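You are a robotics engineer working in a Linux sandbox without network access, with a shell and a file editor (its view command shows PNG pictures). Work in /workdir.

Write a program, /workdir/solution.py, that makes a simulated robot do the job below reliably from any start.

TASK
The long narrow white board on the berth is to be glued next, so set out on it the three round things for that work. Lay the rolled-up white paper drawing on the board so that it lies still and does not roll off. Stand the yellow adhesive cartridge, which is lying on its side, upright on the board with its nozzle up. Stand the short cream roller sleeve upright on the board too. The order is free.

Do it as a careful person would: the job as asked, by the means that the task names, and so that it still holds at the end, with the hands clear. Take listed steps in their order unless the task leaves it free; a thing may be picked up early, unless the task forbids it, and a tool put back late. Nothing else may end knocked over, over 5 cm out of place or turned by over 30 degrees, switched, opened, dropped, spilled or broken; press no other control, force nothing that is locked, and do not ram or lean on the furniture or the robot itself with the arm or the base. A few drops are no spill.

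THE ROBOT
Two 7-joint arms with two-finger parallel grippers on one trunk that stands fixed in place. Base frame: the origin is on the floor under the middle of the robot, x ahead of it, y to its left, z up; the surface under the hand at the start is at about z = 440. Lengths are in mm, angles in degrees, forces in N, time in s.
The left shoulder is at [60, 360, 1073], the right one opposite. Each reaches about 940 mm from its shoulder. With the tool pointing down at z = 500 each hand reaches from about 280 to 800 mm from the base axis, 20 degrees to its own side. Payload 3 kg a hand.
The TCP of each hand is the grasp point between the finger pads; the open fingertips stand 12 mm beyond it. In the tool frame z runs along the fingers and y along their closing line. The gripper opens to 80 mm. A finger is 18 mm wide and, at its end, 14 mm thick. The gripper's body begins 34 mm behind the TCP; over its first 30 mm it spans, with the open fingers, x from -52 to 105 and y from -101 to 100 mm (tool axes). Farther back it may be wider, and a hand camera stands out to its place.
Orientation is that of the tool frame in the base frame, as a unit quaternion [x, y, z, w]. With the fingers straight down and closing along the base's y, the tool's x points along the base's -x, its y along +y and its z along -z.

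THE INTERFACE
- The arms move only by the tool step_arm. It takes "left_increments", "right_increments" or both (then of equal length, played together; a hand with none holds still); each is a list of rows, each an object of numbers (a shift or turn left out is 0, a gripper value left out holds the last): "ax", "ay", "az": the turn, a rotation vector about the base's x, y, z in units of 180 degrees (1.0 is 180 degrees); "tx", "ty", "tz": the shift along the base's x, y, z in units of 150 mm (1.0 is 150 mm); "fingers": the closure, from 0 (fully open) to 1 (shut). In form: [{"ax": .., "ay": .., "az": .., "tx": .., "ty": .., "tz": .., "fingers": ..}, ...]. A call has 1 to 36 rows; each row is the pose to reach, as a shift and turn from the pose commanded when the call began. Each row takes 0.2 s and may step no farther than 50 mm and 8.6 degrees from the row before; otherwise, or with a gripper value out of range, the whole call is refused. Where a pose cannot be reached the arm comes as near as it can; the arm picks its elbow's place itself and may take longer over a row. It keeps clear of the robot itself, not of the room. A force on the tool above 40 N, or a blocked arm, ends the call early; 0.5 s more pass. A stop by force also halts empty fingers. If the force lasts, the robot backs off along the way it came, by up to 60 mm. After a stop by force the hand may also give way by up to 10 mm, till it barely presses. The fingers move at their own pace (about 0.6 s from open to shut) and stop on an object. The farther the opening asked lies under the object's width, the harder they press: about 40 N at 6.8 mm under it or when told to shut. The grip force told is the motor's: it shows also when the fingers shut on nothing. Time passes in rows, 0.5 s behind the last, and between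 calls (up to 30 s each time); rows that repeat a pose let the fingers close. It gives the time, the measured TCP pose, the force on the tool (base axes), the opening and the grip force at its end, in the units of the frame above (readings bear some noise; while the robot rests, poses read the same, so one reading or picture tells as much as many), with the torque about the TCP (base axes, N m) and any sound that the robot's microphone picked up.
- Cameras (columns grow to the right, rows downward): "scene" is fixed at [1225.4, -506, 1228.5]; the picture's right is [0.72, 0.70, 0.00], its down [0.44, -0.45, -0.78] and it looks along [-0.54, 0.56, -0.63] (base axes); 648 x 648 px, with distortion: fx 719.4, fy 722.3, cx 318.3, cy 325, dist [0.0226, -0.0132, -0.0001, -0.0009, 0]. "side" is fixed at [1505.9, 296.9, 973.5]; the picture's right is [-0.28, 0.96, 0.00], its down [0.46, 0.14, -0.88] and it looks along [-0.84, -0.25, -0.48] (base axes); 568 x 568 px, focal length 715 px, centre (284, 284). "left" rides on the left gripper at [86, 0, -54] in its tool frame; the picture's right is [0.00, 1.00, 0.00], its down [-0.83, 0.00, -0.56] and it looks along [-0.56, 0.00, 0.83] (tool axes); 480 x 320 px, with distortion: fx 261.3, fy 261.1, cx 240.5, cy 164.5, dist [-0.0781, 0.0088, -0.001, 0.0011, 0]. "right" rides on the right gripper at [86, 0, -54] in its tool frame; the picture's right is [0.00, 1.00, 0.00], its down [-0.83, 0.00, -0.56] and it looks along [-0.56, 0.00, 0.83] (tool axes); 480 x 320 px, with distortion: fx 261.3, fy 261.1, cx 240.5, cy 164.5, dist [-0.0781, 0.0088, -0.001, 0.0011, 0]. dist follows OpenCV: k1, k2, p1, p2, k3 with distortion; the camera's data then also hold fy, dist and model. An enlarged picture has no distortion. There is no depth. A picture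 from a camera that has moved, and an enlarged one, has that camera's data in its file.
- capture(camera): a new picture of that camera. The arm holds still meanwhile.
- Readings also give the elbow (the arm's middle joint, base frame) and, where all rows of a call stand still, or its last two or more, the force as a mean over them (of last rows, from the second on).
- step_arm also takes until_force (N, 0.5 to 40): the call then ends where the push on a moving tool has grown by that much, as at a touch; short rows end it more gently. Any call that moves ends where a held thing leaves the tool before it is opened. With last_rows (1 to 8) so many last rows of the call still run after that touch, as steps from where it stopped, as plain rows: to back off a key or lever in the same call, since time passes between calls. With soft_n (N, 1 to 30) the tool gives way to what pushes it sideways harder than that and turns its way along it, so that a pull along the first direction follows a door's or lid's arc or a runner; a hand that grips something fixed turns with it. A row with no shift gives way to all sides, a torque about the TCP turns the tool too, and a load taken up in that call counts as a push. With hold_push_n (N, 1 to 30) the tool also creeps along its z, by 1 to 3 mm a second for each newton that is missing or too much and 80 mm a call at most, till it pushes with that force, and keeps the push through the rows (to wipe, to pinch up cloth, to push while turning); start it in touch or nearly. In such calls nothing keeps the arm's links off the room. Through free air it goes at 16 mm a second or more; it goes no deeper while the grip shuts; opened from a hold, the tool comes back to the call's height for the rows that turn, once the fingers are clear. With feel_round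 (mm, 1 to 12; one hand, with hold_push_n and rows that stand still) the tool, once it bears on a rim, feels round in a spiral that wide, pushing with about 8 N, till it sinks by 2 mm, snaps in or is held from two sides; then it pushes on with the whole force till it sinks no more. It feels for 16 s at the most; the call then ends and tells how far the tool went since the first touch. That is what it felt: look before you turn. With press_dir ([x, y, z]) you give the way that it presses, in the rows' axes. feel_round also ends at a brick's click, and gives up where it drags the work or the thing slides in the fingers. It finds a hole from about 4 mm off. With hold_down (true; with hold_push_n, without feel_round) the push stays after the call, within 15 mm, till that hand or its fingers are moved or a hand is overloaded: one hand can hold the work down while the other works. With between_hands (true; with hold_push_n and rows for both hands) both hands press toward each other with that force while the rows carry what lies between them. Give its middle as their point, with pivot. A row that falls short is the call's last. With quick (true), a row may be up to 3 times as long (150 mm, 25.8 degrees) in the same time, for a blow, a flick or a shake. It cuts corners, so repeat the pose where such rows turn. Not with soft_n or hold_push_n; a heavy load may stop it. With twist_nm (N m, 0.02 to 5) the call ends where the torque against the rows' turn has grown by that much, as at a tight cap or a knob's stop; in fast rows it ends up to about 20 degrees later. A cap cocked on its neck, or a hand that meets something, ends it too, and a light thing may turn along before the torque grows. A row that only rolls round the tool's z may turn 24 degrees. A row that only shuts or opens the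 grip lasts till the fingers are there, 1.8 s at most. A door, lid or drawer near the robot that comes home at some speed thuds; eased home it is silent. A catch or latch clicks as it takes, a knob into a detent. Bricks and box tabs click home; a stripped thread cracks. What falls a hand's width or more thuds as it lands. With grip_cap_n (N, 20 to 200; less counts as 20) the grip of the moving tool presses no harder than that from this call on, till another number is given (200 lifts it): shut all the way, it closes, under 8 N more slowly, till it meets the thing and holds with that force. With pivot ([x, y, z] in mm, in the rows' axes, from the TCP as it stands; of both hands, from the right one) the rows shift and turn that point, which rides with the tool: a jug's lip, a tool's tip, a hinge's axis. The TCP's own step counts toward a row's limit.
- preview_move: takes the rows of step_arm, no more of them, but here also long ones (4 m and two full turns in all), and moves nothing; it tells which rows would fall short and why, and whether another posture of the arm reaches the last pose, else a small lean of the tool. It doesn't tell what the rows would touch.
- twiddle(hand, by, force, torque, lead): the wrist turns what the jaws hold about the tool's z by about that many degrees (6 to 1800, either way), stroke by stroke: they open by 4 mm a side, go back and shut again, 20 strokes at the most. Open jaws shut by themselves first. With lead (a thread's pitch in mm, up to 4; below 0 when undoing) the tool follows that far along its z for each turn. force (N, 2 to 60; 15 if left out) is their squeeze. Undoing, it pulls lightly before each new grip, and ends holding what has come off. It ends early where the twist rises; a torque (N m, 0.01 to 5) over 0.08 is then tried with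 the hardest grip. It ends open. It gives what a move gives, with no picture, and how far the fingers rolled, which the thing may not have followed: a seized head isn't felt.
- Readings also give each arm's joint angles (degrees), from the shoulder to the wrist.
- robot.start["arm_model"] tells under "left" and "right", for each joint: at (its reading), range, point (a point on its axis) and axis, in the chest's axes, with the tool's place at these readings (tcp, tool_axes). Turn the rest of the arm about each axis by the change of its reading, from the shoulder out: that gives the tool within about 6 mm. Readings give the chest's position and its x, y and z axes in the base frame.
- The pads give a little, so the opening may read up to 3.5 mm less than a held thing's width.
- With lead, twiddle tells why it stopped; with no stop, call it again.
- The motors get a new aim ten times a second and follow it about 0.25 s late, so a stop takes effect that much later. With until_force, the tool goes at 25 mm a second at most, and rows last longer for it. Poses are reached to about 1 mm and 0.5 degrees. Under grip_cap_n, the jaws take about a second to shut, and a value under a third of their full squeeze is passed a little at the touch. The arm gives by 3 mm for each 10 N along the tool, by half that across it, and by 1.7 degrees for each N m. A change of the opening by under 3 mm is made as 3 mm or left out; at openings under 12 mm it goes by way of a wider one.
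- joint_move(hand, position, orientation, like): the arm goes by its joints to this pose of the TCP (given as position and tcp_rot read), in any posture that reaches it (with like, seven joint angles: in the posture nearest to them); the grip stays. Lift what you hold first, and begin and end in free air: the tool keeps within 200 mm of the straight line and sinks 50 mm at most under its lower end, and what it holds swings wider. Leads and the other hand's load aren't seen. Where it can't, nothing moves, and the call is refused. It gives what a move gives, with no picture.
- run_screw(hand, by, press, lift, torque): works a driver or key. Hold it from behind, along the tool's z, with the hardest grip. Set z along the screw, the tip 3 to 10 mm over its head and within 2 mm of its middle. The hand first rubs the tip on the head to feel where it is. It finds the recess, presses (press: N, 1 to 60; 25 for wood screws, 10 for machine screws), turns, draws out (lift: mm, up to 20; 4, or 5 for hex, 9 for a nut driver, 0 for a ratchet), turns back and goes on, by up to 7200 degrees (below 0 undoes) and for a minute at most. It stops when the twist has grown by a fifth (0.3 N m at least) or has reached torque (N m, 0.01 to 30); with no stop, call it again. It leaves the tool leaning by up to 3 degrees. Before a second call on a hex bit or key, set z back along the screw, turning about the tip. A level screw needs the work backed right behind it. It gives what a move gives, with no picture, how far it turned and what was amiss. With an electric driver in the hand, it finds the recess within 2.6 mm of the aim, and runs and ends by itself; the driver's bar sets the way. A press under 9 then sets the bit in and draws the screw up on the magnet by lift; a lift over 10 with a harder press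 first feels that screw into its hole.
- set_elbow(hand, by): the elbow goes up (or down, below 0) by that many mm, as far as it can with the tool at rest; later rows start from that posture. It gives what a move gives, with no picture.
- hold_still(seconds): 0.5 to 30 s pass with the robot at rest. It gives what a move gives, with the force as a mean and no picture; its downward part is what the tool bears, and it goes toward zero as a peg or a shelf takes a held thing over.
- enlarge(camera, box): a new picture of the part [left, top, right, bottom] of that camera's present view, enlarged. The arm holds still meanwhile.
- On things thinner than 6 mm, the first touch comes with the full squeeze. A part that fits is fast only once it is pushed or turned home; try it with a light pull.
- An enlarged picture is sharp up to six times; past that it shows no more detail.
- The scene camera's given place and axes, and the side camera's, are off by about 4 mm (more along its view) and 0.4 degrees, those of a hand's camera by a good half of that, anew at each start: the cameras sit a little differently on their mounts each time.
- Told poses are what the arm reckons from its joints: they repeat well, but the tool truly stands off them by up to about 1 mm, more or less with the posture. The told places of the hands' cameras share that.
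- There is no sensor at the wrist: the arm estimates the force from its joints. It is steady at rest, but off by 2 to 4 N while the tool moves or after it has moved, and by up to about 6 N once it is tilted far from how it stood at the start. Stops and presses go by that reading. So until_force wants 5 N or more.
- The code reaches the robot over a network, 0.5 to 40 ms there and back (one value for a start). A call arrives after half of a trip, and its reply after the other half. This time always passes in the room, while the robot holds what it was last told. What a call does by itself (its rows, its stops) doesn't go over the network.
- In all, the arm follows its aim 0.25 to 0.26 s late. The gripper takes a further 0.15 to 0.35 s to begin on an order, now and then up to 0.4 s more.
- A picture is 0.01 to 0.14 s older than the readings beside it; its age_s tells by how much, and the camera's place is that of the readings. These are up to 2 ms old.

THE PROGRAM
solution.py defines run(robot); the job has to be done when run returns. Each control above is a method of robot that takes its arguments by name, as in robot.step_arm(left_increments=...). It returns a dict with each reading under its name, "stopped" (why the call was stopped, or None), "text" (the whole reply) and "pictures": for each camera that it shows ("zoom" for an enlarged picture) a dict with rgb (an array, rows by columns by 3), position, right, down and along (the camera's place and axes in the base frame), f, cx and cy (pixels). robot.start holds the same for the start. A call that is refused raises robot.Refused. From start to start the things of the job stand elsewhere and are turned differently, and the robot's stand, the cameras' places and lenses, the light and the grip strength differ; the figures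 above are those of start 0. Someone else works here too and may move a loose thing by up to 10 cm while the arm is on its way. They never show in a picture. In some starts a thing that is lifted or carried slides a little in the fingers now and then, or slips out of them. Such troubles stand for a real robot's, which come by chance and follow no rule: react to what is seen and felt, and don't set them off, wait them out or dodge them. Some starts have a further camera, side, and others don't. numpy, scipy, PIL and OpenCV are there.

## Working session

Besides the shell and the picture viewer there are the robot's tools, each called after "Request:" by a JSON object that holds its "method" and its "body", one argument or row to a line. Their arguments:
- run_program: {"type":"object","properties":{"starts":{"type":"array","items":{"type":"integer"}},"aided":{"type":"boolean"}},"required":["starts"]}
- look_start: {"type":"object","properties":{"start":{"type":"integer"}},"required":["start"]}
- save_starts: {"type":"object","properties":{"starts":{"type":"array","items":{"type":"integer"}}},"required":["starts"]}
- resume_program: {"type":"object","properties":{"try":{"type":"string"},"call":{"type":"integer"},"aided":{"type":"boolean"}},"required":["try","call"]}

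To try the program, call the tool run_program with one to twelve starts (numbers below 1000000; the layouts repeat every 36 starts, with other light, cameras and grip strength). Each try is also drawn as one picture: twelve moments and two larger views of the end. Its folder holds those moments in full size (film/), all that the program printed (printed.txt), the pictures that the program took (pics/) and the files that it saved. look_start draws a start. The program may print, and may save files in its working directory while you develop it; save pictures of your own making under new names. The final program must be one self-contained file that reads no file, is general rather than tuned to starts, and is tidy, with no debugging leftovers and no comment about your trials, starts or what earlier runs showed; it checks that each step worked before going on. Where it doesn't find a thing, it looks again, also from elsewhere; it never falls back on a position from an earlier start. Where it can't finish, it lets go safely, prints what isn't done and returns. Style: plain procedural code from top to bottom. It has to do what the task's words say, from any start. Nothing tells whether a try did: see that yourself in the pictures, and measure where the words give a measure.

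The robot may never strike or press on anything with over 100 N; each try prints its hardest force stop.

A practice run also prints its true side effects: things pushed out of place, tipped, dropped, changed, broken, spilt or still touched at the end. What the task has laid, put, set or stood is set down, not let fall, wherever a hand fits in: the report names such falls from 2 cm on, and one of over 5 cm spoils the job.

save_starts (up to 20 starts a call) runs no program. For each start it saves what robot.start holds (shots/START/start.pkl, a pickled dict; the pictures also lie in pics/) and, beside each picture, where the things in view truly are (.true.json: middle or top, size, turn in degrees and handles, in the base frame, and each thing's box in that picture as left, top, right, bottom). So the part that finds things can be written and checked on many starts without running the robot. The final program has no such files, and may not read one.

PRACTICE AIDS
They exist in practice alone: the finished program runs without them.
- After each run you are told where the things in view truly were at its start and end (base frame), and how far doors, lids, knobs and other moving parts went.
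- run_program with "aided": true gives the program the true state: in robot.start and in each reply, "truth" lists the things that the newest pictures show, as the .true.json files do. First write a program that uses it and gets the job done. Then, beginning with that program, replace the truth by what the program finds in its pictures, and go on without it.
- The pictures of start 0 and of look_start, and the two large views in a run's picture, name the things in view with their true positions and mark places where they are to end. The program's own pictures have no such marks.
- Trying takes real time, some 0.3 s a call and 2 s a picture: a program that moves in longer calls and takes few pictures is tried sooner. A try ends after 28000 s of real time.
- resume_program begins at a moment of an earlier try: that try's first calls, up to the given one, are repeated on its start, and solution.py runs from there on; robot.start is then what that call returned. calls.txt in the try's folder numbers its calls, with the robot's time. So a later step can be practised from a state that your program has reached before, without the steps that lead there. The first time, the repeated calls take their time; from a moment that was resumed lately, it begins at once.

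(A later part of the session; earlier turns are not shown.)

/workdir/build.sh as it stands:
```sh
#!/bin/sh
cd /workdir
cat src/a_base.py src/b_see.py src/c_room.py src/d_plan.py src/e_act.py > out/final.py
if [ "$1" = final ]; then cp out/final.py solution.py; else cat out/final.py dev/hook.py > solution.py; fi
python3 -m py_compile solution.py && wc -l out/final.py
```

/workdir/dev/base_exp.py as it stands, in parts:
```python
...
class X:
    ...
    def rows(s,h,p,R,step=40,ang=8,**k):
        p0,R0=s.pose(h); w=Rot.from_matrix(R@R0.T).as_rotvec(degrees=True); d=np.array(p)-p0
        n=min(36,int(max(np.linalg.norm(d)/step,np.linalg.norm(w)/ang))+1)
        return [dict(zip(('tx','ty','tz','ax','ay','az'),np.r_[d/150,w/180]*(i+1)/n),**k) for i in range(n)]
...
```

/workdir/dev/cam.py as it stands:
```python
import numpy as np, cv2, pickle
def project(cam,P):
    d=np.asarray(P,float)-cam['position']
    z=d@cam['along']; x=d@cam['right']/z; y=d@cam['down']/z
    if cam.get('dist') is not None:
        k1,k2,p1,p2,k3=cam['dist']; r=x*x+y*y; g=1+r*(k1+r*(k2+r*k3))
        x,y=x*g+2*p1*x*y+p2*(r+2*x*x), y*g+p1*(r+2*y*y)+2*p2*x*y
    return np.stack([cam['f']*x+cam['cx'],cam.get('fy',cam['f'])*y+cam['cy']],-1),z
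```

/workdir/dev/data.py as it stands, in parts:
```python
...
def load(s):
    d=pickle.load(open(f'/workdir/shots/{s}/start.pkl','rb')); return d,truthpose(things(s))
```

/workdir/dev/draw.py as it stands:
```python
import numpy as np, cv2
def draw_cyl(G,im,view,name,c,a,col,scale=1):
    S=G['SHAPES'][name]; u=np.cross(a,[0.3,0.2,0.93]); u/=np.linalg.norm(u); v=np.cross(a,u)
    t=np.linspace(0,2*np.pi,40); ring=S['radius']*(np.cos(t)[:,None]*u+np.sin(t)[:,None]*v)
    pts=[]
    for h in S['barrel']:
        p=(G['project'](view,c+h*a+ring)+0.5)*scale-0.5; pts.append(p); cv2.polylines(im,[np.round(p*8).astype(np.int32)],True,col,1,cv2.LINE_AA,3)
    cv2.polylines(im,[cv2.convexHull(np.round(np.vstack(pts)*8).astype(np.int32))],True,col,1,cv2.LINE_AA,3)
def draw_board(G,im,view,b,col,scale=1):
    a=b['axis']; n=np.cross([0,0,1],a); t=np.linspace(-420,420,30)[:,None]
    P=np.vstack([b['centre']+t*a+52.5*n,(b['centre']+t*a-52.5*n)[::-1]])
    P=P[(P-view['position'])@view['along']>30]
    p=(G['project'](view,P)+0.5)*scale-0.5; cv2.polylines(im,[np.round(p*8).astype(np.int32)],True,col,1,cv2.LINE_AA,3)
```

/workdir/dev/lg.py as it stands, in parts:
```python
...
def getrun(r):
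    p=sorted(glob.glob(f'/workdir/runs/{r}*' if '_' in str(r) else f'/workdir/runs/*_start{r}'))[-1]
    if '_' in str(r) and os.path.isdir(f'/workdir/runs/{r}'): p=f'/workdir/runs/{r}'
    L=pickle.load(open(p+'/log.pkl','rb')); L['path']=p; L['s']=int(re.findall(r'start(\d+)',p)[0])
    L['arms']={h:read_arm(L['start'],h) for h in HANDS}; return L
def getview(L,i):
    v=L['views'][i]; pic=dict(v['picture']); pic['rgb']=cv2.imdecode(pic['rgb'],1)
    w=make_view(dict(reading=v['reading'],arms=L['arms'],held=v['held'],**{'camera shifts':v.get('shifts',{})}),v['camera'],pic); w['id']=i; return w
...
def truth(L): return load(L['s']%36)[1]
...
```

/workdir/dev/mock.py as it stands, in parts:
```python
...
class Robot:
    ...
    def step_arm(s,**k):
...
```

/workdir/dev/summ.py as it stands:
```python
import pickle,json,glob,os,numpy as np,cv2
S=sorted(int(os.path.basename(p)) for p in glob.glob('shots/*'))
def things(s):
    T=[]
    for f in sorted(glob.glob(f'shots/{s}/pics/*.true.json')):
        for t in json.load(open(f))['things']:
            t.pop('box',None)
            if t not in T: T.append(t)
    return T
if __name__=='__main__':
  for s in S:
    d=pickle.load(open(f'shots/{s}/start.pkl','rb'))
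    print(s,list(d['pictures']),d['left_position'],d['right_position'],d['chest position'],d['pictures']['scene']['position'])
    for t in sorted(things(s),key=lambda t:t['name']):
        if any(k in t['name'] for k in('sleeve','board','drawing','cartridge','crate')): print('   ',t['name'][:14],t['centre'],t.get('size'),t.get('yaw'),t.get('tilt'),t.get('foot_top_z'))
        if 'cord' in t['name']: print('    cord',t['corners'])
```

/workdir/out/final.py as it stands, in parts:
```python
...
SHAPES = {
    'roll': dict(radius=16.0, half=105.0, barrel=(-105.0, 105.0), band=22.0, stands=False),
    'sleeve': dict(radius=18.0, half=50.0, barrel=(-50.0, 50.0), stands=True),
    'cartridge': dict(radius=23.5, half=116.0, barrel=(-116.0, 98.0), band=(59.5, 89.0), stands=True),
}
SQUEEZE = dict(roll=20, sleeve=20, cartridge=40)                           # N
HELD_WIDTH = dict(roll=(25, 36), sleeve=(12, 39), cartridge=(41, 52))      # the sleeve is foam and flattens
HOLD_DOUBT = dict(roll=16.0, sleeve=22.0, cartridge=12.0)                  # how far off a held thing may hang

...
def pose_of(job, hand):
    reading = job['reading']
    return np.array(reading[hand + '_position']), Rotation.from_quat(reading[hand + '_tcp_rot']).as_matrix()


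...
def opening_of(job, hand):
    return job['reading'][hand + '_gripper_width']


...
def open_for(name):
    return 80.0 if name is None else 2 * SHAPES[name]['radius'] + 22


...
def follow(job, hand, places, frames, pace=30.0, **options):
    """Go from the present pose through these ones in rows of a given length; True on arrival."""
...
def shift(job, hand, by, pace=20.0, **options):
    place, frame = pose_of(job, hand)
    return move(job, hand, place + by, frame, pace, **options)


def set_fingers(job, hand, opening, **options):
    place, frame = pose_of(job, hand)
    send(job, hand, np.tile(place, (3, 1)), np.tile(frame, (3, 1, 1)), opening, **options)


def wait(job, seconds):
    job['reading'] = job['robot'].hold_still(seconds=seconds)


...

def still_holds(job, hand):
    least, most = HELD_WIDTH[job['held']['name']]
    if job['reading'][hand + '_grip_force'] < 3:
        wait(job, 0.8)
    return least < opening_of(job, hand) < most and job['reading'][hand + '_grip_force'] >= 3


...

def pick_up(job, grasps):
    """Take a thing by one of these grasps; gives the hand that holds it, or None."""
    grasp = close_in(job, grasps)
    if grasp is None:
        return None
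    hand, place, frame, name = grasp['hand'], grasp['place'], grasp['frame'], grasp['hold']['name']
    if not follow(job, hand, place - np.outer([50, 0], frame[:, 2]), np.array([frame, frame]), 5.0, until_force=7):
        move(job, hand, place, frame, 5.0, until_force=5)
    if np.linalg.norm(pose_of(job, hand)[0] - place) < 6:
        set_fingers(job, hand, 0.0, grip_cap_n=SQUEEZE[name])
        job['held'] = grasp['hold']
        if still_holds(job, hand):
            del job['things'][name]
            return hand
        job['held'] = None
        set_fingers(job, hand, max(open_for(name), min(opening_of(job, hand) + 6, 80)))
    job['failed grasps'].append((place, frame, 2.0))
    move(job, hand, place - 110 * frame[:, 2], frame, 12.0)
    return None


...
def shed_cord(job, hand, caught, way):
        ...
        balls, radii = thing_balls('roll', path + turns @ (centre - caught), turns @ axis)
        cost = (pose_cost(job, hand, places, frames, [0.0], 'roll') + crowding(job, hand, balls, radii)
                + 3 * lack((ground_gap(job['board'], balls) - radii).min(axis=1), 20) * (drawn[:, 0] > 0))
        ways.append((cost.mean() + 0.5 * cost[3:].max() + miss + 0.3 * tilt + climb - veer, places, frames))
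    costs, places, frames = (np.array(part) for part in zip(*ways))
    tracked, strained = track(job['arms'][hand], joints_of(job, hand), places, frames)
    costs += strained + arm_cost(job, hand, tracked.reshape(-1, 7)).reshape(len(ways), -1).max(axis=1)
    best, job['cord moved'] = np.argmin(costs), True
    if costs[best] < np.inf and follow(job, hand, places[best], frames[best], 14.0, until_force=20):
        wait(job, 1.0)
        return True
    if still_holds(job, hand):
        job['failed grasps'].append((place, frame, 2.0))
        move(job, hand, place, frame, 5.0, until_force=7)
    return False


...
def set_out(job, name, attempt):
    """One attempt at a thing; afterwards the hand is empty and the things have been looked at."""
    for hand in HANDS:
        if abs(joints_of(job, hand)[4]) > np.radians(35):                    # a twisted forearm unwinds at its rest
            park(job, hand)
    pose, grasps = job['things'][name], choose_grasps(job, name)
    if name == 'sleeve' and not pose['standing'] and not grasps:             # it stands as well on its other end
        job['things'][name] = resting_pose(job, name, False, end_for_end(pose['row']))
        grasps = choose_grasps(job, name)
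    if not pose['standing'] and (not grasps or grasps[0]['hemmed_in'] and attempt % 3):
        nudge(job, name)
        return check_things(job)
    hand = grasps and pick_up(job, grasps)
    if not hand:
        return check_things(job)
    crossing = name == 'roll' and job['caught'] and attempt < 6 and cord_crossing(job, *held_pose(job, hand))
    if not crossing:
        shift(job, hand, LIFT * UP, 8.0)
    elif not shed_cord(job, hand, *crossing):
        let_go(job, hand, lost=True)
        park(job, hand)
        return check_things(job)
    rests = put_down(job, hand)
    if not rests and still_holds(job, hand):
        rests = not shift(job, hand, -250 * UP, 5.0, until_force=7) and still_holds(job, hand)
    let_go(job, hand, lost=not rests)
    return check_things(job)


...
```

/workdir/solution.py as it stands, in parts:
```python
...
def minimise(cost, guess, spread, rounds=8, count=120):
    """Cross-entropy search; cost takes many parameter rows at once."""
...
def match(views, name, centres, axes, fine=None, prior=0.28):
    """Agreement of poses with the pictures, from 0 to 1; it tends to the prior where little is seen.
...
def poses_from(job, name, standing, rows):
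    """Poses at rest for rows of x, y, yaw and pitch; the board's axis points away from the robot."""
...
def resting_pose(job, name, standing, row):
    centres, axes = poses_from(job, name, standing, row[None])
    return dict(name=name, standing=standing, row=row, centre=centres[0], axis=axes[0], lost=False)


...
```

```bash
cd /workdir; sed -n 266,409p solution.py; cat dev/data.py; nproc
```

```text
    return ramp(s[0], 0.06, 0.15) * ramp(s[1], 0.01, 0.08) * ramp(s[0], 0.5, 0.35) * ramp(s[1], 0.45, 0.3)


def contrast(inner, outer):
    step = np.sqrt(((inner[0] + inner[1] - outer[0] - outer[1]) / 0.1) ** 2 + ((inner[2] - outer[2]) / 0.12) ** 2)
    return step ** 2 / (1 + step ** 2)


# ---------------------------------------------------------------- how well a shape fits the pictures

def across_edge(view, points, tangents, centres, reach):
    """Samples inside and outside a convex outline, at mixed distances so that the fit peaks smoothly."""
    out = unit(np.cross(tangents, points - view['position']))
    mixed = reach * np.sqrt(0.1 + 0.9 * (np.arange(points.shape[1]) * 0.382 % 1))
    out *= (np.sign(dot(out, points - centres[:, None])) * mixed)[..., None]
    inner, outer = sample(view, points - out), sample(view, points + out)
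    return inner, outer, inner[3] * outer[3]


def seen_barrels(view, centres, axes, radius):
    """Cylinders as a camera sees them. Angles round them count from the side that faces the camera.

    It gives the camera's height along them and distance from them, the angle at which its sight grazes them,
    and two functions: the outward direction at an angle, and the point of the skin at a height and an angle.
    """
    height = dot(view['position'] - centres, axes)[:, None]
    beside = view['position'] - centres - height * axes
    distance, facing = np.linalg.norm(beside, axis=1, keepdims=True), unit(beside)[:, None]
    sideways = np.cross(axes[:, None], facing)

    def radial(angle):
        return np.cos(angle)[..., None] * facing + np.sin(angle)[..., None] * sideways

    def skin(along, angle):
        along, angle = np.broadcast_arrays(along, angle)
        return centres[:, None] + along[..., None] * axes[:, None] + radius * radial(angle)

    return height, distance, np.arccos(np.minimum(radius / distance, 0.99)), radial, skin


def held_match(view, centres, axes, reach):
    """Agreement of poses of the cartridge with a picture from close by, in which its rims mirror the room."""
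    *_, graze, _, skin = seen_barrels(view, centres, axes, SHAPES['cartridge']['radius'] - 0.3)
    rims = skin(np.tile(np.linspace(-10, 100, 30), 2), graze * np.repeat([-1, 1], 30))
    inner, outer, seen = across_edge(view, rims, axes[:, None], centres, reach)
    step = sum(((inner[i] - outer[i]) / scale) ** 2 for i, scale in enumerate((0.15, 0.15, 0.3)))
    outline = step / (1 + step) * (1 - np.maximum(is_yellow(outer), is_red(outer)))
    steps, around = reach * np.tile([1.0, 2.0, 0.7, 1.5], 2), graze * np.linspace(-0.6, 0.6, 8)
    red, yellow = (sample(view, skin(SHAPES['cartridge']['band'][0] + way * steps, around)) for way in (1, -1))
    band = ramp(red[0] - red[1] - yellow[0] + yellow[1], 0.1, 0.5) * red[3] * yellow[3]
    return 0.6 * (outline * seen).sum(axis=1) / (seen.sum(axis=1) + 4) + 0.4 * band.mean(axis=1)


def cylinder_clues(view, name, centres, axes, reach):
    """For many poses of a thing: a list of (share, agreement from 0 to 1, seen from 0 to 1)."""
    shape, axis = SHAPES[name], axes[:, None]
    radius, low, high = shape['radius'] - 1.2, shape['barrel'][0] + 1.2, shape['barrel'][1] - 1.2    # blur slims it
    height, distance, graze, radial, skin = seen_barrels(view, centres, axes, radius)

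    def flanks(stations):
        angles = graze * np.repeat([-1, 1], len(stations))
        return across_edge(view, skin(np.tile(stations, 2), angles), axis, centres, reach)

    stations = np.linspace(low + 6, high - 6, 16)
    sides = flanks(stations)
    fan, ends_at = np.tile(np.linspace(-0.75, 0.75, 8), 2), np.repeat([low, high], 8)
    faces_us = (height - ends_at) * np.sign(ends_at) > 0
    angles = np.where(faces_us, np.pi + fan * (np.pi - graze), fan * graze)
    ends = across_edge(view, skin(ends_at, angles), radial(angles + np.pi / 2), centres, reach)
    body = sample(view, skin(np.repeat(stations[::3], 3), graze * np.tile([-0.5, 0.0, 0.5], 6)))
    around = graze * np.array([-0.55, -0.2, 0.2, 0.55])

    if name == 'sleeve':
        end = centres[:, None] + np.sign(height)[..., None] * high * axis
        bore = sample(view, end + np.linspace(-0.6, 0.6, 7)[:, None] * radius * radial(np.pi / 2))
        shows = ramp((np.abs(height) - high) / distance, 0.2, 0.5)
        hole = ramp(bore[2].max(axis=1) - bore[2][:, 1:-1].min(axis=1), 0.15, 0.6)[:, None]
        clues = [(share, ramp(is_cream(inner) - is_cream(outer), 0.0, 0.7), seen)
                 for share, (inner, outer, seen) in ((0.4, sides), (0.3, ends))]
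        return clues + [(0.15, is_cream(body), body[3]), (0.15, hole, shows * bore[3].min(axis=1, keepdims=True))]
    if name == 'cartridge':
        def side_on(along):                      # the glossy barrel pales where it is seen along its length
            return ramp(np.arctan2(distance, np.abs(height - along)), 0.45, 0.8)

        clues = [(share, np.maximum(is_yellow(inner), is_red(inner)) * (1 - is_yellow(outer)), seen * shows)
                 for share, (inner, outer, seen), shows in ((0.45, sides, side_on(np.tile(stations, 2))),
                                                            (0.1, ends, side_on(ends_at)),
                                                            (0.9, ends, faces_us * (1 - side_on(ends_at))))]
        clues.append((0.2, np.maximum(is_yellow(body), is_red(body)), body[3] * side_on(np.repeat(stations[::3], 3))))
        for share, edge, way in ((0.2, shape['band'][0], 1), (0.05, shape['band'][1], -1)):
            steps = way * min(reach, 9) * np.array([0.5, 1.0, 0.35, 0.75])
            red, yellow = sample(view, skin(edge + steps, around)), sample(view, skin(edge - steps, around))
            clues.append((share, is_red(red) * is_yellow(yellow), red[3] * yellow[3] * side_on(edge)))
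        return clues
    beyond = flanks(np.array([low - 32, low - 24, low - 16, high + 16, high + 24, high + 32]))
    clues = [(0.45, is_white(sides[0]) * contrast(*sides[:2]), sides[2]), (0.1, contrast(*ends[:2]), ends[2]),
             (0.1, 1 - contrast(*beyond[:2]), beyond[2]), (0.08, is_white(body), body[3])]
    shifts = np.r_[-reach - 6, reach + 6, np.arange(-(reach // 4), reach // 4 + 1) * 3]
    band = np.stack([sample(view, skin(shape['band'] + shift, around)) for shift in shifts], axis=1)
    warmth = band[0] + band[1]
    stripe = ramp(warmth[2:].max(axis=0) - warmth[:2].max(axis=0), 0.03, 0.22)
    return clues + [(0.27, stripe * is_white(band[:, 0]) * is_white(band[:, 1]), band[3].min(axis=0))]


def board_clues(view, centres, axes, reach):
    """The same for poses of the board: a white top with edges all round and brown sawn sides."""
    along, across = axes[:, None], np.cross(UP, axes)[:, None]
    clues = []
    for share, tangent, normal, length, width, count in ((0.33, along, across, BOARD_LENGTH, BOARD_WIDTH, 20),
                                                         (0.07, across, along, BOARD_WIDTH, BOARD_LENGTH, 4)):
        stations = ((np.arange(count) + 0.5) / count - 0.5)[:, None] * length
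        for out in (normal, -normal):
            edge = centres[:, None] + stations * tangent + out * width / 2
            inner, outer, seen = across_edge(view, edge, tangent, centres, reach)
            shows = ramp(dot(unit(view['position'] - edge), out), 0.05, 0.2)
            side = sample(view, edge - UP * BOARD_THICKNESS / 2)
            agreement = contrast(inner, outer) * (1 - shows * (1 - 0.5 * is_brown(side) - 0.5 * is_brown(outer)))
            clues.append((share, is_white(inner) * agreement, seen))
    top = sample(view, centres[:, None] + np.linspace(-0.45, 0.45, 15)[:, None] * BOARD_LENGTH * along)
    return clues + [(0.2, is_white(top) * ramp(top[2], -1.3, -0.3), top[3])]


def match(views, name, centres, axes, fine=None, prior=0.28):
    """Agreement of poses with the pictures, from 0 to 1; it tends to the prior where little is seen.

    Edges may be off by each camera's slack, or by about as many mm as fine says.
    """
    total, weight = np.zeros((2, len(centres)))
    for view in views:
        size = pixel_size(view, centres.mean(axis=0))
        reach = max(2.5 * size, fine) if fine else view['slack']
        clues = (board_clues(view, centres, axes, reach) if name == 'board'
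                 else cylinder_clues(view, name, centres, axes, reach))
        trust = 1.0 if view['camera'] in HANDS else 0.6
        for share, agreement, seen in clues:
            total += trust * share * (agreement * seen).mean(axis=1)
            weight += trust * share * seen.mean(axis=1)
    return (total + 0.18 * prior) / (weight + 0.18)


# ---------------------------------------------------------------- finding the board and the things

SURE = 0.56                                      # a match above this is taken as a sighting

import sys; sys.path.insert(0,'/workdir/dev')
from summ import *
from cam import project
def truthpose(T):
    o={}
    for t in T:
        n=t['name']; 
        if 'yaw' not in t: continue
        c=np.array(t['centre']); a=np.radians(t['yaw'])
        if 'sleeve' in n: o['sleeve']=(c,np.array([0,0,1.]))
        if 'rolled' in n: o['roll']=(c,np.array([np.cos(a),np.sin(a),0]))
        if 'cartridge' in n: o['cartridge']=(c,np.array([np.sin(a),-np.cos(a),0]))
        if 'board' in n and c[2]>465: o['board']=(c+[0,0,11],np.array([-np.sin(a),np.cos(a),0]))
    return o
def load(s):
    d=pickle.load(open(f'/workdir/shots/{s}/start.pkl','rb')); return d,truthpose(things(s))
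2
```

```bash
cd /workdir; cat > dev/t_height.py <<'E'
import sys; sys.argv=['x']; exec(open('/workdir/dev/lg.py').read().split("if __name__")[0])
cases=[]
for p in sorted(glob.glob('runs/0[3-4]*_start*/log.pkl')):
    try: L=getrun(p.split('/')[1]); T=truth(L)
    except Exception as e: continue
    ev=[e for e in L['events'] if e['kind']=='locate' and e['name']=='roll' and len(e['views'])==1 and e['result']]
    if len(ev)<2 or ev[1]['views'][0]!=ev[0]['views'][0]+1 or 'roll' not in T: continue
    e=ev[1]; c,a=T['roll']
    if np.linalg.norm((e['result']['centre']-c)[:2])>15: continue
    if any(x['kind']=='locate' and x['t']<ev[0]['t'] and x['held'] for x in L['events']): continue
    cases.append(dict(run=p.split('/')[1],lay=L['s']%36,board=e['board'],pose=e['result'],first=ev[0]['result'],true=c,views=[getview(L,ev[0]['views'][0]),getview(L,e['views'][0])]))
pickle.dump(cases,open('out/height.pkl','wb')); print(len(cases))
for k in sorted(cases,key=lambda k:k['lay']):
    if k['true'][2]>457 or k['pose']['centre'][2]>459: print(k['run'],k['lay'],'true',k['true'][2],'first %.0f'%k['first']['centre'][2],'fit %.0f'%k['pose']['centre'][2],np.round(k['pose']['centre'][:2]-k['true'][:2]))
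E
time python3 dev/t_height.py
```

```text
68
031_start180 0 true 466.0 first 467 fit 468 [-11.   6.]
033_start216 0 true 466.0 first 460 fit 465 [-13.   4.]
043_start470 2 true 456.0 first 457 fit 461 [12.  4.]
032_start148 4 true 465.0 first 465 fit 466 [-5.  2.]
033_start184 4 true 465.0 first 467 fit 466 [ 3. -1.]
040_start400 4 true 465.0 first 464 fit 456 [ 1. -2.]
034_start151 7 true 456.0 first 456 fit 461 [3. 3.]
032_start152 8 true 468.0 first 456 fit 466 [-6. -1.]
033_start188 8 true 468.0 first 458 fit 465 [-5.  0.]
040_start404 8 true 468.0 first 469 fit 462 [ 3. -3.]
041_start404 8 true 468.0 first 470 fit 456 [ 5. -5.]
031_start195 15 true 466.0 first 464 fit 465 [-1.  1.]
032_start231 15 true 466.0 first 458 fit 461 [9. 6.]
040_start411 15 true 466.0 first 459 fit 458 [-3.  8.]
042_start448 16 true 456.0 first 456 fit 459 [-1. -2.]
031_start161 17 true 464.0 first 457 fit 462 [-3. 11.]
032_start197 17 true 464.0 first 463 fit 465 [-1.  1.]
040_start413 17 true 464.0 first 458 fit 459 [0. 2.]
031_start162 18 true 466.0 first 456 fit 459 [-5.  3.]
035_start378 18 true 466.0 first 466 fit 465 [-9. -2.]
041_start414 18 true 466.0 first 456 fit 459 [ 0. 10.]
043_start450 18 true 466.0 first 457 fit 458 [-2. -2.]
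047_start2070 18 true 466.0 first 456 fit 463 [-3. -1.]
032_start167 23 true 468.0 first 469 fit 458 [0. 4.]
033_start203 23 true 468.0 first 468 fit 467 [ 1. -0.]
041_start419 23 true 468.0 first 464 fit 458 [-11.   5.]
047_start2039 23 true 468.0 first 463 fit 460 [-4. 13.]
039_start385 25 true 456.0 first 456 fit 460 [3. 1.]
real	0m10.087s
user	0m6.562s
sys	0m2.764s
```

```bash
cd /workdir; sed -n 71,92p solution.py; sed -n 527,546p solution.py; cat > dev/t_height2.py <<'E'
import sys; args=sys.argv[1:]; sys.argv=['x']; exec(open('/workdir/dev/lg.py').read().split("if __name__")[0])
cases=pickle.load(open('out/height.pkl','rb'))
def fit(k,views,fine,slant,spread,rounds=8):
    job=dict(board=k['board'])
    def cost(rows): return slant*np.abs(rows[:,3])-match(views,'roll',*poses_from(job,'roll',False,rows),fine)
    row,v=minimise(cost,k['pose']['row'],np.array(spread),rounds=rounds,count=100)
    return resting_pose(job,'roll',False,row)
V={'now':lambda k:k['pose'],
 'one f3 wide':lambda k:fit(k,k['views'][1:],3.0,0.25,[4,4,.03,.06]),
 'one f1.5':lambda k:fit(k,k['views'][1:],1.5,0.25,[4,4,.03,.06]),
 'two f3':lambda k:fit(k,k['views'],3.0,0.25,[4,4,.03,.06]),
 'two f3 s.1':lambda k:fit(k,k['views'],3.0,0.1,[4,4,.03,.06]),
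 'two f1.5':lambda k:fit(k,k['views'],1.5,0.25,[4,4,.03,.06]),
 'two f1.5 s0':lambda k:fit(k,k['views'],1.5,0.0,[4,4,.03,.06]),
}
up=np.array([k['true'][2]>457 for k in cases])
for n,f in V.items():
    P=[f(k) for k in cases]; e=np.array([p['centre'][2]-k['true'][2] for p,k in zip(P,cases)])
    print(f'{n:14s} raised: mean {e[up].mean():.1f} min {e[up].min():.1f} max {e[up].max():.1f} n<-6 {(e[up]<-6).sum()}/{up.sum()} | flat: mean {e[~up].mean():.1f} max {e[~up].max():.1f}',flush=True)
E
time python3 dev/t_height2.py
```

```text
def minimise(cost, guess, spread, rounds=8, count=120):
    """Cross-entropy search; cost takes many parameter rows at once."""
    random = np.random.default_rng(0)
    best = mean = np.array(guess, float)
    spread = np.array(spread, float)
    for _ in range(rounds):
        trials = np.vstack([best, mean, mean + spread * random.standard_normal((count, len(mean)))])
        values = cost(trials)
        elite = trials[np.argsort(values)[:count // 8]]
        best, mean, spread = elite[0], elite.mean(axis=0), 0.3 * spread + 0.8 * elite.std(axis=0)
    return best, values.min()


# ---------------------------------------------------------------- model of the arms

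# Balls (x, y, z, radius in the tool frame) that cover the gripper, its camera and the flange.
PALM_BALLS = np.array(
    [(x, y, -46, 12) for x in (-15, 15) for y in (-90, -60, -30, 0, 30, 60, 90)]
    + [(0, y, -75, 32) for y in (-70, -25, 25, 70)]
    + [(-36, 0, -52, 17), (86, 0, -54, 20), (55, 0, -82, 12), (-5, -50, -122, 35), (-5, 50, -122, 35),
       (0, 0, -128, 48), (0, 0, -170, 48), (0, 0, -215, 52)], float)

def search(job, views, name):
    """The likely poses of the board or of a thing anywhere in these pictures."""
    guesses = [guess for view in views
               for guess in (board_guesses(view) if name == 'board' else thing_guesses(view, name))]
    found = []
    for standing in (False, True):
        rows = np.array([row for stands, row in guesses if stands == standing]).reshape(-1, 4)
        if len(rows):
            values = match(views, name, *poses_from(job, name, standing, rows))
            for _ in range(2 if standing else 4):
                best = rows[np.argmax(values)]
                if values.max() > 0.2:
                    pose = refine(job, views, name, standing, best)
                    found.append(refine(job, views, name, False, slide_board(views, pose), 3.0)
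                                 if name == 'board' else pose)
                alike = (np.linalg.norm(rows[:, :2] - best[:2], axis=1) < 30) & (np.cos(rows[:, 2] - best[2]) > 0.9)
                values[alike] = -1
    return found


now            raised: mean -4.4 min -12.0 max 1.7 n<-6 9/24 | flat: mean 1.2 max 5.0
one f3 wide    raised: mean -3.9 min -12.0 max 1.7 n<-6 9/24 | flat: mean 1.2 max 5.5
one f1.5       raised: mean -2.3 min -10.3 max 5.5 n<-6 7/24 | flat: mean 1.6 max 6.3
two f3         raised: mean -2.2 min -11.3 max 4.1 n<-6 5/24 | flat: mean 0.9 max 6.0
two f3 s.1     raised: mean -0.9 min -9.3 max 4.2 n<-6 3/24 | flat: mean 1.6 max 7.2
two f1.5       raised: mean -1.6 min -11.7 max 4.8 n<-6 5/24 | flat: mean 1.5 max 6.3
two f1.5 s0    raised: mean 0.9 min -8.4 max 5.9 n<-6 2/24 | flat: mean 2.8 max 10.7
real	0m19.334s
user	0m19.158s
sys	0m0.360s
```

```bash
cd /workdir; cat > solution.py <<'E'
def run(robot):
    import numpy as np
    from scipy.spatial.transform import Rotation
    def say(s): print('PEEK', s.get('stopped'), s['right_position'], s['right_gripper_width'], s['right_grip_force'])
    say(robot.start)
    z = Rotation.from_quat(robot.start['right_tcp_rot']).as_matrix()[:, 2]
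    for _ in range(3):
        robot.step_arm(right_increments=[dict(fingers=1 - 54 / 80)] * 3)
        robot.step_arm(right_increments=[dict(zip(('tx', 'ty', 'tz'), map(float, -k * z / 150))) for k in (3, 6)])
        say(robot.step_arm(right_increments=[dict(fingers=1.0)] * 3, grip_cap_n=20))
E
```

```text
(no output)
```

Request:
{"method": "resume_program", "body": {
  "try": "046_start2052",
  "call": 68
}}

```text
start 2052: the program ran to its end; ended at 167 s after 9 calls; force stops 0; side effects: plan joinery is still touched; picture: runs/053_start2052/film.png
truly, at the start (base frame, mm): roller sleeve middle [666.0, -151.0, 490.0], turned 59.0 degrees; lining board middle [650.0, 186.0, 473.0], turned -86.0 degrees; rolled joinery drawing middle [483.0, -171.0, 464.0], turned 150.0 degrees; bonding adhesive cartridge middle [488.0, 20.0, 464.0], turned -108.0 degrees; work light cord middle [568.0, 110.0, 799.0]; oak wedge middle [560.0, 390.0, 454.0], turned -103.0 degrees; brass tee middle [483.0, 389.0, 459.0], turned -95.0 degrees; parts crate middle [430.0, 445.0, 502.0], turned -87.0 degrees; brass hinge middle [560.0, 505.0, 447.0], turned -79.0 degrees; bronze union middle [590.0, 555.0, 469.0], turned -90.0 degrees; lining board middle [670.0, 198.0, 451.0], turned -88.0 degrees; door catch middle [475.0, 505.0, 455.0], turned -99.0 degrees; oak wedge middle [390.0, 390.0, 454.0], turned -99.0 degrees; deck cleat middle [390.0, 505.0, 460.0], turned -87.0 degrees; drawing sheet middle [900.0, -40.0, 440.0], its own corners [[818.0, 122.0, 440.0], [720.0, -63.0, 440.0], [982.0, -203.0, 440.0], [1080.0, -17.0, 440.0]], 100% lying open; brass elbow middle [310.0, 385.0, 460.0], turned -89.0 degrees
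truly, at the end (base frame, mm): roller sleeve middle [319.0, 185.0, 534.0], turned -73.0 degrees; lining board middle [650.0, 186.0, 473.0], turned -86.0 degrees; rolled joinery drawing middle [492.0, -184.0, 476.0], turned 147.0 degrees; bonding adhesive cartridge middle [262.0, 147.0, 600.0], turned -153.0 degrees; work light plug middle [350.0, -450.0, 482.0], turned 0.0 degrees; small clamp middle [298.0, -14.0, 449.0], turned -80.0 degrees; work light cord middle [545.0, 87.0, 795.0]; dust cloth middle [750.0, -501.0, 441.0], its own corners [[616.0, -297.0, 441.0], [578.0, -658.0, 441.0], [876.0, -698.0, 441.0], [913.0, -337.0, 442.0]], 100% lying open; drawing sheet middle [900.0, -40.0, 440.0], its own corners [[818.0, 122.0, 440.0], [720.0, -63.0, 440.0], [982.0, -203.0, 440.0], [1080.0, -17.0, 440.0]], 100% lying open; lining board middle [670.0, 198.0, 451.0], turned -88.0 degrees
PEEK None [525.7, -205.9, 470.4] 25.2 14.1
PEEK None [525.4, -206.6, 476.1] 27.8 16.6
PEEK None [524.9, -206.5, 482.2] 30.7 18.0
PEEK None [524.2, -206.1, 488.5] 30.4 16.3
```

Request:
{"method": "resume_program", "body": {
  "try": "046_start2039",
  "call": 67
}}

```text
start 2039: the program ran to its end; ended at 171 s after 9 calls; force stops 0; side effects: plan joinery is still touched; picture: runs/054_start2039/film.png
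truly, at the start (base frame, mm): roller sleeve middle [696.0, -215.0, 490.0], turned -176.0 degrees; lining board middle [650.0, 186.0, 473.0], turned -86.0 degrees; rolled joinery drawing middle [459.0, -262.0, 467.0], turned -176.0 degrees; bonding adhesive cartridge middle [488.0, 20.0, 463.0], turned -108.0 degrees; work light cord middle [581.0, 82.0, 799.0]; lining board middle [670.0, 198.0, 451.0], turned -88.0 degrees; oak wedge middle [560.0, 390.0, 454.0], turned -103.0 degrees; work light plug middle [350.0, -450.0, 482.0], turned 0.0 degrees; parts crate middle [430.0, 445.0, 502.0], turned -87.0 degrees; brass hinge middle [560.0, 505.0, 447.0], turned -79.0 degrees; bronze union middle [590.0, 555.0, 469.0], turned -90.0 degrees; door catch middle [475.0, 505.0, 455.0], turned -99.0 degrees; dust cloth middle [750.0, -501.0, 441.0], its own corners [[616.0, -297.0, 441.0], [578.0, -658.0, 441.0], [876.0, -698.0, 441.0], [913.0, -337.0, 442.0]], 100% lying open; deck cleat middle [390.0, 505.0, 460.0], turned -87.0 degrees
truly, at the end (base frame, mm): roller sleeve middle [321.0, 190.0, 534.0], turned -175.0 degrees; lining board middle [650.0, 186.0, 473.0], turned -86.0 degrees; rolled joinery drawing middle [456.0, -260.0, 472.0], turned 178.0 degrees; bonding adhesive cartridge middle [261.0, 153.0, 600.0], turned -165.0 degrees; work light plug middle [350.0, -450.0, 482.0], turned 0.0 degrees; small clamp middle [298.0, -14.0, 449.0], turned -80.0 degrees; dust cloth middle [750.0, -501.0, 441.0], its own corners [[616.0, -297.0, 441.0], [578.0, -658.0, 441.0], [876.0, -698.0, 441.0], [913.0, -337.0, 442.0]], 100% lying open; work light cord middle [552.0, 74.0, 796.0]
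PEEK None [496.4, -265.4, 459.4] 14.3 17.7
PEEK stopped in row 1 (right hand): the held thing left the tool; the commanded pose is now the measured one [496.0, -263.9, 465.1] 15.9 15.7
PEEK None [496.1, -262.4, 470.6] 30.2 18.4
PEEK None [496.2, -261.6, 476.5] 30.5 19.2
```

```bash
cd /workdir; ./build.sh final
```

```text
1588 out/final.py
```

```bash
cd /workdir; python3 - <<'E'
def rep(f,a,b):
    s=open(f).read(); assert s.count(a)==1,(f,a,s.count(a)); open(f,'w').write(s.replace(a,b))
f='src/e_act.py'
rep(f,'''def still_holds(job, hand):
    least, most = HELD_WIDTH[job['held']['name']]
    if job['reading'][hand + '_grip_force'] < 3:
        wait(job, 0.8)
    return least < opening_of(job, hand) < most and job['reading'][hand + '_grip_force'] >= 3
''','''def grips(job, hand):
    """True if the fingers press on anything, be it a thing that has slid and is only wedged between them."""
    if job['reading'][hand + '_grip_force'] < 3:
        wait(job, 0.8)
    return opening_of(job, hand) > 8 and job['reading'][hand + '_grip_force'] >= 3


def still_holds(job, hand):
    least, most = HELD_WIDTH[job['held']['name']]
    return grips(job, hand) and least < opening_of(job, hand) < most
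''')
rep(f,'''def pick_up(job, grasps):
''','''def regrip(job, hand, name, higher):
    """Open, draw the fingers back by so many mm and shut them again; gives the opening."""
    set_fingers(job, hand, open_for(name))
    shift(job, hand, -higher * pose_of(job, hand)[1][:, 2], 4.0)
    set_fingers(job, hand, 0.0)
    return opening_of(job, hand)


def shut_on(job, hand, name):
    """Shut the fingers on a thing.

    A roll that the cord props up may be met under its middle, from where it would ride up behind the pads.
    It reads narrow then, and is gripped higher for as long as that makes it read wider.
    """
    set_fingers(job, hand, 0.0, grip_cap_n=SQUEEZE[name])
    for _ in range(3):
        opening = opening_of(job, hand)
        if name != 'roll' or opening > 2 * SHAPES[name]['radius'] - PAD_GIVE or not grips(job, hand):
            break
        if regrip(job, hand, name, 8) < opening + 0.3:
            regrip(job, hand, name, -8)
            break


def pick_up(job, grasps):
''')
rep(f,'''        set_fingers(job, hand, 0.0, grip_cap_n=SQUEEZE[name])
        job['held'] = grasp['hold']
''','''        shut_on(job, hand, name)
        job['held'] = grasp['hold']
''')
rep(f,'''    if costs[best] < np.inf and follow(job, hand, places[best], frames[best], 14.0, until_force=20):
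        wait(job, 1.0)
        return True
    if still_holds(job, hand):
''','''    if costs[best] < np.inf and follow(job, hand, places[best], frames[best], 14.0, until_force=20):
        wait(job, 1.0)
        if still_holds(job, hand):
            return True
    if grips(job, hand):
''')
rep(f,'''    if not rests and still_holds(job, hand):
''','''    if not rests and grips(job, hand):
''')
rep('src/a_base.py','''HOLD_DOUBT = ''','''PAD_GIVE = 2.3                                                             # at most, under the light squeeze
HOLD_DOUBT = ''')
E
./build.sh; diff out/final.py runs/044_start913/solution.py | head -90; awk 'length>120' out/final.py
```

```text
1619 out/final.py
31d30
< PAD_GIVE = 2.3                                                             # at most, under the light squeeze
1317,1323d1315
< def grips(job, hand):
<     """True if the fingers press on anything, be it a thing that has slid and is only wedged between them."""
<     if job['reading'][hand + '_grip_force'] < 3:
<         wait(job, 0.8)
<     return opening_of(job, hand) > 8 and job['reading'][hand + '_grip_force'] >= 3
< 
< 
1326c1318,1320
<     return grips(job, hand) and least < opening_of(job, hand) < most
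---
>     if job['reading'][hand + '_grip_force'] < 3:
>         wait(job, 0.8)
>     return least < opening_of(job, hand) < most and job['reading'][hand + '_grip_force'] >= 3
1369,1392d1362
< def regrip(job, hand, name, higher):
<     """Open, draw the fingers back by so many mm and shut them again; gives the opening."""
<     set_fingers(job, hand, open_for(name))
<     shift(job, hand, -higher * pose_of(job, hand)[1][:, 2], 4.0)
<     set_fingers(job, hand, 0.0)
<     return opening_of(job, hand)
< 
< 
< def shut_on(job, hand, name):
<     """Shut the fingers on a thing.
< 
<     A roll that the cord props up may be met under its middle, from where it would ride up behind the pads.
<     It reads narrow then, and is gripped higher for as long as that makes it read wider.
<     """
<     set_fingers(job, hand, 0.0, grip_cap_n=SQUEEZE[name])
<     for _ in range(3):
<         opening = opening_of(job, hand)
<         if name != 'roll' or opening > 2 * SHAPES[name]['radius'] - PAD_GIVE or not grips(job, hand):
<             break
<         if regrip(job, hand, name, 8) < opening + 0.3:
<             regrip(job, hand, name, -8)
<             break
< 
< 
1402c1372
<         shut_on(job, hand, name)
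---
>         set_fingers(job, hand, 0.0, grip_cap_n=SQUEEZE[name])
1478,1480c1448,1449
<         if still_holds(job, hand):
<             return True
<     if grips(job, hand):
---
>         return True
>     if still_holds(job, hand):
1571c1540
<     if not rests and grips(job, hand):
---
>     if not rests and still_holds(job, hand):
```

Request:
{"method": "run_program", "body": {
  "starts": [3600,3604,3608,3615,3617,3618,3623,3659]
}}

```text
start 3600: the program ran to its end; ended at 222 s after 95 calls; force stops 0; side effects: none; picture: runs/055_start3600/film.png
truly, at the start (base frame, mm): roller sleeve middle [666.0, -151.0, 490.0], turned 59.0 degrees; lining board middle [650.0, 186.0, 473.0], turned -86.0 degrees; rolled joinery drawing middle [503.0, -193.0, 466.0], turned 147.0 degrees; bonding adhesive cartridge middle [488.0, 20.0, 463.0], turned -108.0 degrees; work light cord middle [578.0, 85.0, 798.0]; lining board middle [670.0, 198.0, 451.0], turned -88.0 degrees; oak wedge middle [560.0, 390.0, 454.0], turned -103.0 degrees; brass tee middle [483.0, 389.0, 459.0], turned -95.0 degrees; parts crate middle [430.0, 445.0, 502.0], turned -87.0 degrees; brass hinge middle [560.0, 505.0, 447.0], turned -79.0 degrees; oak wedge middle [390.0, 390.0, 454.0], turned -99.0 degrees; work light plug middle [350.0, -450.0, 482.0], turned 0.0 degrees; bronze union middle [590.0, 555.0, 469.0], turned -90.0 degrees; door catch middle [475.0, 505.0, 455.0], turned -99.0 degrees; dust cloth middle [750.0, -501.0, 441.0], its own corners [[616.0, -297.0, 441.0], [578.0, -658.0, 441.0], [876.0, -698.0, 441.0], [913.0, -337.0, 442.0]], 100% lying open; deck cleat middle [390.0, 505.0, 460.0], turned -87.0 degrees
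truly, at the end (base frame, mm): roller sleeve middle [319.0, 189.0, 534.0], turned 59.0 degrees; lining board middle [650.0, 186.0, 473.0], turned -86.0 degrees; rolled joinery drawing middle [412.0, 148.0, 500.0], turned 4.0 degrees; bonding adhesive cartridge middle [265.0, 143.0, 600.0], turned -156.0 degrees; work light cord middle [552.0, 82.0, 797.0]

start 3604: the program ran to its end; ended at 167 s after 87 calls; force stops 0; side effects: rolled joinery drawing was let fall 2 cm into its place; picture: runs/055_start3604/film.png
truly, at the start (base frame, mm): roller sleeve middle [679.0, -179.0, 490.0], turned -157.0 degrees; lining board middle [650.0, 136.0, 473.0], turned -86.0 degrees; rolled joinery drawing middle [422.0, -394.0, 466.0], turned 162.0 degrees; bonding adhesive cartridge middle [488.0, -30.0, 463.0], turned -108.0 degrees; work light cord middle [581.0, 26.0, 798.0]; oak wedge middle [560.0, 340.0, 454.0], turned -103.0 degrees; brass tee middle [483.0, 339.0, 459.0], turned -95.0 degrees; lining board middle [670.0, 148.0, 451.0], turned -88.0 degrees; work light plug middle [350.0, -500.0, 482.0], turned 0.0 degrees; parts crate middle [430.0, 395.0, 502.0], turned -87.0 degrees; brass hinge middle [560.0, 455.0, 447.0], turned -79.0 degrees; bronze union middle [590.0, 505.0, 469.0], turned -90.0 degrees; door catch middle [475.0, 455.0, 455.0], turned -99.0 degrees; oak wedge middle [390.0, 340.0, 454.0], turned -99.0 degrees; deck cleat middle [390.0, 455.0, 460.0], turned -87.0 degrees; dust cloth middle [750.0, -551.0, 441.0], its own corners [[616.0, -347.0, 441.0], [578.0, -708.0, 441.0], [876.0, -748.0, 441.0], [913.0, -387.0, 442.0]], 100% lying open
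truly, at the end (base frame, mm): roller sleeve middle [332.0, 141.0, 534.0], turned -157.0 degrees; lining board middle [650.0, 136.0, 473.0], turned -86.0 degrees; rolled joinery drawing middle [489.0, 133.0, 500.0], turned -173.0 degrees; bonding adhesive cartridge middle [269.0, 102.0, 600.0], turned -35.0 degrees; work light cord middle [561.0, 27.0, 799.0]

start 3608: the program ran to its end; ended at 218 s after 97 calls; force stops 0; side effects: none; picture: runs/055_start3608/film.png
truly, at the start (base frame, mm): roller sleeve middle [713.0, -182.0, 490.0], turned 92.0 degrees; lining board middle [700.0, 136.0, 473.0], turned -86.0 degrees; rolled joinery drawing middle [513.0, -391.0, 468.0], turned 162.0 degrees; bonding adhesive cartridge middle [538.0, -30.0, 463.0], turned -108.0 degrees; work light cord middle [623.0, 27.0, 797.0]; lining board middle [720.0, 148.0, 451.0], turned -88.0 degrees; oak wedge middle [610.0, 340.0, 454.0], turned -103.0 degrees; brass tee middle [533.0, 339.0, 459.0], turned -95.0 degrees; parts crate middle [480.0, 395.0, 502.0], turned -87.0 degrees; brass hinge middle [610.0, 455.0, 447.0], turned -79.0 degrees; door catch middle [525.0, 455.0, 455.0], turned -99.0 degrees; bronze union middle [640.0, 505.0, 469.0], turned -90.0 degrees; work light plug middle [400.0, -500.0, 482.0], turned 0.0 degrees; deck cleat middle [440.0, 455.0, 460.0], turned -87.0 degrees; small clamp middle [348.0, -64.0, 449.0], turned -80.0 degrees
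truly, at the end (base frame, mm): roller sleeve middle [370.0, 138.0, 534.0], turned 92.0 degrees; lining board middle [700.0, 136.0, 473.0], turned -86.0 degrees; rolled joinery drawing middle [456.0, 98.0, 500.0], turned 3.0 degrees; bonding adhesive cartridge middle [313.0, 92.0, 600.0], turned 175.0 degrees; work light cord middle [611.0, 12.0, 801.0]

start 3615: the program ran to its end; ended at 216 s after 95 calls; force stops 0; side effects: none; picture: runs/055_start3615/film.png
truly, at the start (base frame, mm): roller sleeve middle [744.0, -185.0, 490.0], turned -97.0 degrees; lining board middle [700.0, 86.0, 473.0], turned -86.0 degrees; rolled joinery drawing middle [571.0, -249.0, 466.0], turned 174.0 degrees; bonding adhesive cartridge middle [538.0, -80.0, 463.0], turned -108.0 degrees; work light cord middle [610.0, -30.0, 796.0]; oak wedge middle [610.0, 290.0, 454.0], turned -103.0 degrees; brass tee middle [533.0, 289.0, 459.0], turned -95.0 degrees; parts crate middle [480.0, 345.0, 502.0], turned -87.0 degrees; brass hinge middle [610.0, 405.0, 447.0], turned -79.0 degrees; bronze union middle [640.0, 455.0, 469.0], turned -90.0 degrees; door catch middle [525.0, 405.0, 455.0], turned -99.0 degrees; small clamp middle [348.0, -114.0, 449.0], turned -80.0 degrees; lining board middle [720.0, 98.0, 451.0], turned -88.0 degrees; oak wedge middle [440.0, 290.0, 454.0], turned -99.0 degrees; deck cleat middle [440.0, 405.0, 460.0], turned -87.0 degrees; work light plug middle [400.0, -550.0, 482.0], turned 0.0 degrees
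truly, at the end (base frame, mm): roller sleeve middle [373.0, 86.0, 534.0], turned -99.0 degrees; lining board middle [700.0, 86.0, 473.0], turned -86.0 degrees; rolled joinery drawing middle [464.0, 43.0, 500.0], turned 4.0 degrees; bonding adhesive cartridge middle [320.0, 38.0, 600.0], turned 154.0 degrees; work light cord middle [587.0, -18.0, 796.0]

start 3617: the program ran to its end; ended at 248 s after 100 calls; force stops 0; side effects: none; picture: runs/055_start3617/film.png
truly, at the start (base frame, mm): roller sleeve middle [677.0, 59.0, 490.0], turned 26.0 degrees; lining board middle [650.0, 186.0, 473.0], turned -86.0 degrees; rolled joinery drawing middle [520.0, -146.0, 462.0], turned 31.0 degrees; bonding adhesive cartridge middle [488.0, 20.0, 463.0], turned -108.0 degrees; work light cord middle [556.0, 77.0, 794.0]; brass tee middle [483.0, 389.0, 459.0], turned -95.0 degrees; parts crate middle [430.0, 445.0, 502.0], turned -87.0 degrees; oak wedge middle [560.0, 390.0, 454.0], turned -103.0 degrees; oak wedge middle [390.0, 390.0, 454.0], turned -99.0 degrees; door catch middle [475.0, 505.0, 455.0], turned -99.0 degrees; brass elbow middle [310.0, 385.0, 460.0], turned -89.0 degrees; deck cleat middle [390.0, 505.0, 460.0], turned -87.0 degrees; brass hinge middle [560.0, 505.0, 447.0], turned -79.0 degrees; bronze union middle [590.0, 555.0, 469.0], turned -90.0 degrees; lining board middle [670.0, 198.0, 451.0], turned -88.0 degrees; work light plug middle [350.0, -450.0, 482.0], turned 0.0 degrees
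truly, at the end (base frame, mm): roller sleeve middle [324.0, 192.0, 534.0], turned 137.0 degrees; lining board middle [650.0, 186.0, 473.0], turned -86.0 degrees; rolled joinery drawing middle [412.0, 149.0, 500.0], turned -176.0 degrees; bonding adhesive cartridge middle [265.0, 148.0, 600.0], turned -165.0 degrees; work light cord middle [537.0, 90.0, 794.0]

start 3618: the program ran to its end; ended at 238 s after 108 calls; force stops 0; side effects: none; picture: runs/055_start3618/film.png
truly, at the start (base frame, mm): roller sleeve middle [731.0, -47.0, 490.0], turned 75.0 degrees; lining board middle [700.0, 136.0, 473.0], turned -86.0 degrees; rolled joinery drawing middle [515.0, -347.0, 467.0], turned -81.0 degrees; bonding adhesive cartridge middle [538.0, -30.0, 463.0], turned -108.0 degrees; work light cord middle [621.0, 29.0, 797.0]; lining board middle [720.0, 148.0, 451.0], turned -87.0 degrees; oak wedge middle [610.0, 340.0, 454.0], turned -103.0 degrees; brass tee middle [533.0, 339.0, 459.0], turned -95.0 degrees; parts crate middle [480.0, 395.0, 502.0], turned -87.0 degrees; oak wedge middle [440.0, 340.0, 454.0], turned -99.0 degrees; brass hinge middle [610.0, 455.0, 447.0], turned -79.0 degrees; door catch middle [525.0, 455.0, 455.0], turned -99.0 degrees; bronze union middle [640.0, 505.0, 469.0], turned -90.0 degrees; brass elbow middle [360.0, 335.0, 460.0], turned -89.0 degrees; deck cleat middle [440.0, 455.0, 460.0], turned -87.0 degrees; small clamp middle [348.0, -64.0, 449.0], turned -80.0 degrees
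truly, at the end (base frame, mm): roller sleeve middle [373.0, 138.0, 534.0], turned 106.0 degrees; lining board middle [700.0, 136.0, 473.0], turned -86.0 degrees; rolled joinery drawing middle [462.0, 95.0, 500.0], turned 4.0 degrees; bonding adhesive cartridge middle [317.0, 93.0, 600.0], turned 175.0 degrees; work light cord middle [609.0, 29.0, 797.0]

start 3623: the program ran to its end; ended at 267 s after 124 calls; force stops 0; side effects: none; picture: runs/055_start3623/film.png
truly, at the start (base frame, mm): roller sleeve middle [696.0, -215.0, 490.0], turned -176.0 degrees; lining board middle [650.0, 186.0, 473.0], turned -86.0 degrees; rolled joinery drawing middle [457.0, -266.0, 467.0], turned -170.0 degrees; bonding adhesive cartridge middle [488.0, 20.0, 463.0], turned -108.0 degrees; work light cord middle [583.0, 90.0, 800.0]; oak wedge middle [560.0, 390.0, 454.0], turned -103.0 degrees; lining board middle [670.0, 198.0, 451.0], turned -88.0 degrees; brass tee middle [483.0, 389.0, 459.0], turned -95.0 degrees; parts crate middle [430.0, 445.0, 502.0], turned -87.0 degrees; work light plug middle [350.0, -450.0, 482.0], turned 0.0 degrees; brass hinge middle [560.0, 505.0, 447.0], turned -79.0 degrees; bronze union middle [590.0, 555.0, 469.0], turned -90.0 degrees; door catch middle [475.0, 505.0, 455.0], turned -99.0 degrees; oak wedge middle [390.0, 390.0, 454.0], turned -99.0 degrees
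truly, at the end (base frame, mm): roller sleeve middle [325.0, 188.0, 534.0], turned -176.0 degrees; lining board middle [650.0, 186.0, 473.0], turned -86.0 degrees; rolled joinery drawing middle [416.0, 144.0, 500.0], turned -176.0 degrees; bonding adhesive cartridge middle [268.0, 143.0, 600.0], turned -155.0 degrees; work light cord middle [552.0, 71.0, 799.0]

start 3659: the program ran to its end; ended at 216 s after 97 calls; force stops 0; side effects: none; picture: runs/055_start3659/film.png
truly, at the start (base frame, mm): roller sleeve middle [696.0, -215.0, 490.0], turned -176.0 degrees; lining board middle [650.0, 186.0, 473.0], turned -86.0 degrees; rolled joinery drawing middle [465.0, -264.0, 469.0], turned -176.0 degrees; bonding adhesive cartridge middle [488.0, 20.0, 463.0], turned -108.0 degrees; work light cord middle [559.0, 82.0, 797.0]; brass tee middle [483.0, 389.0, 459.0], turned -95.0 degrees; oak wedge middle [560.0, 390.0, 454.0], turned -103.0 degrees; parts crate middle [430.0, 445.0, 502.0], turned -87.0 degrees; lining board middle [670.0, 198.0, 451.0], turned -88.0 degrees; work light plug middle [350.0, -450.0, 482.0], turned 0.0 degrees; oak wedge middle [390.0, 390.0, 454.0], turned -99.0 degrees; brass hinge middle [560.0, 505.0, 447.0], turned -79.0 degrees; door catch middle [475.0, 505.0, 455.0], turned -99.0 degrees; bronze union middle [590.0, 555.0, 469.0], turned -90.0 degrees; deck cleat middle [390.0, 505.0, 460.0], turned -87.0 degrees
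truly, at the end (base frame, mm): roller sleeve middle [325.0, 189.0, 534.0], turned -175.0 degrees; lining board middle [650.0, 186.0, 473.0], turned -86.0 degrees; rolled joinery drawing middle [418.0, 145.0, 500.0], turned -176.0 degrees; bonding adhesive cartridge middle [271.0, 140.0, 600.0], turned -166.0 degrees; work light cord middle [558.0, 77.0, 798.0]
```

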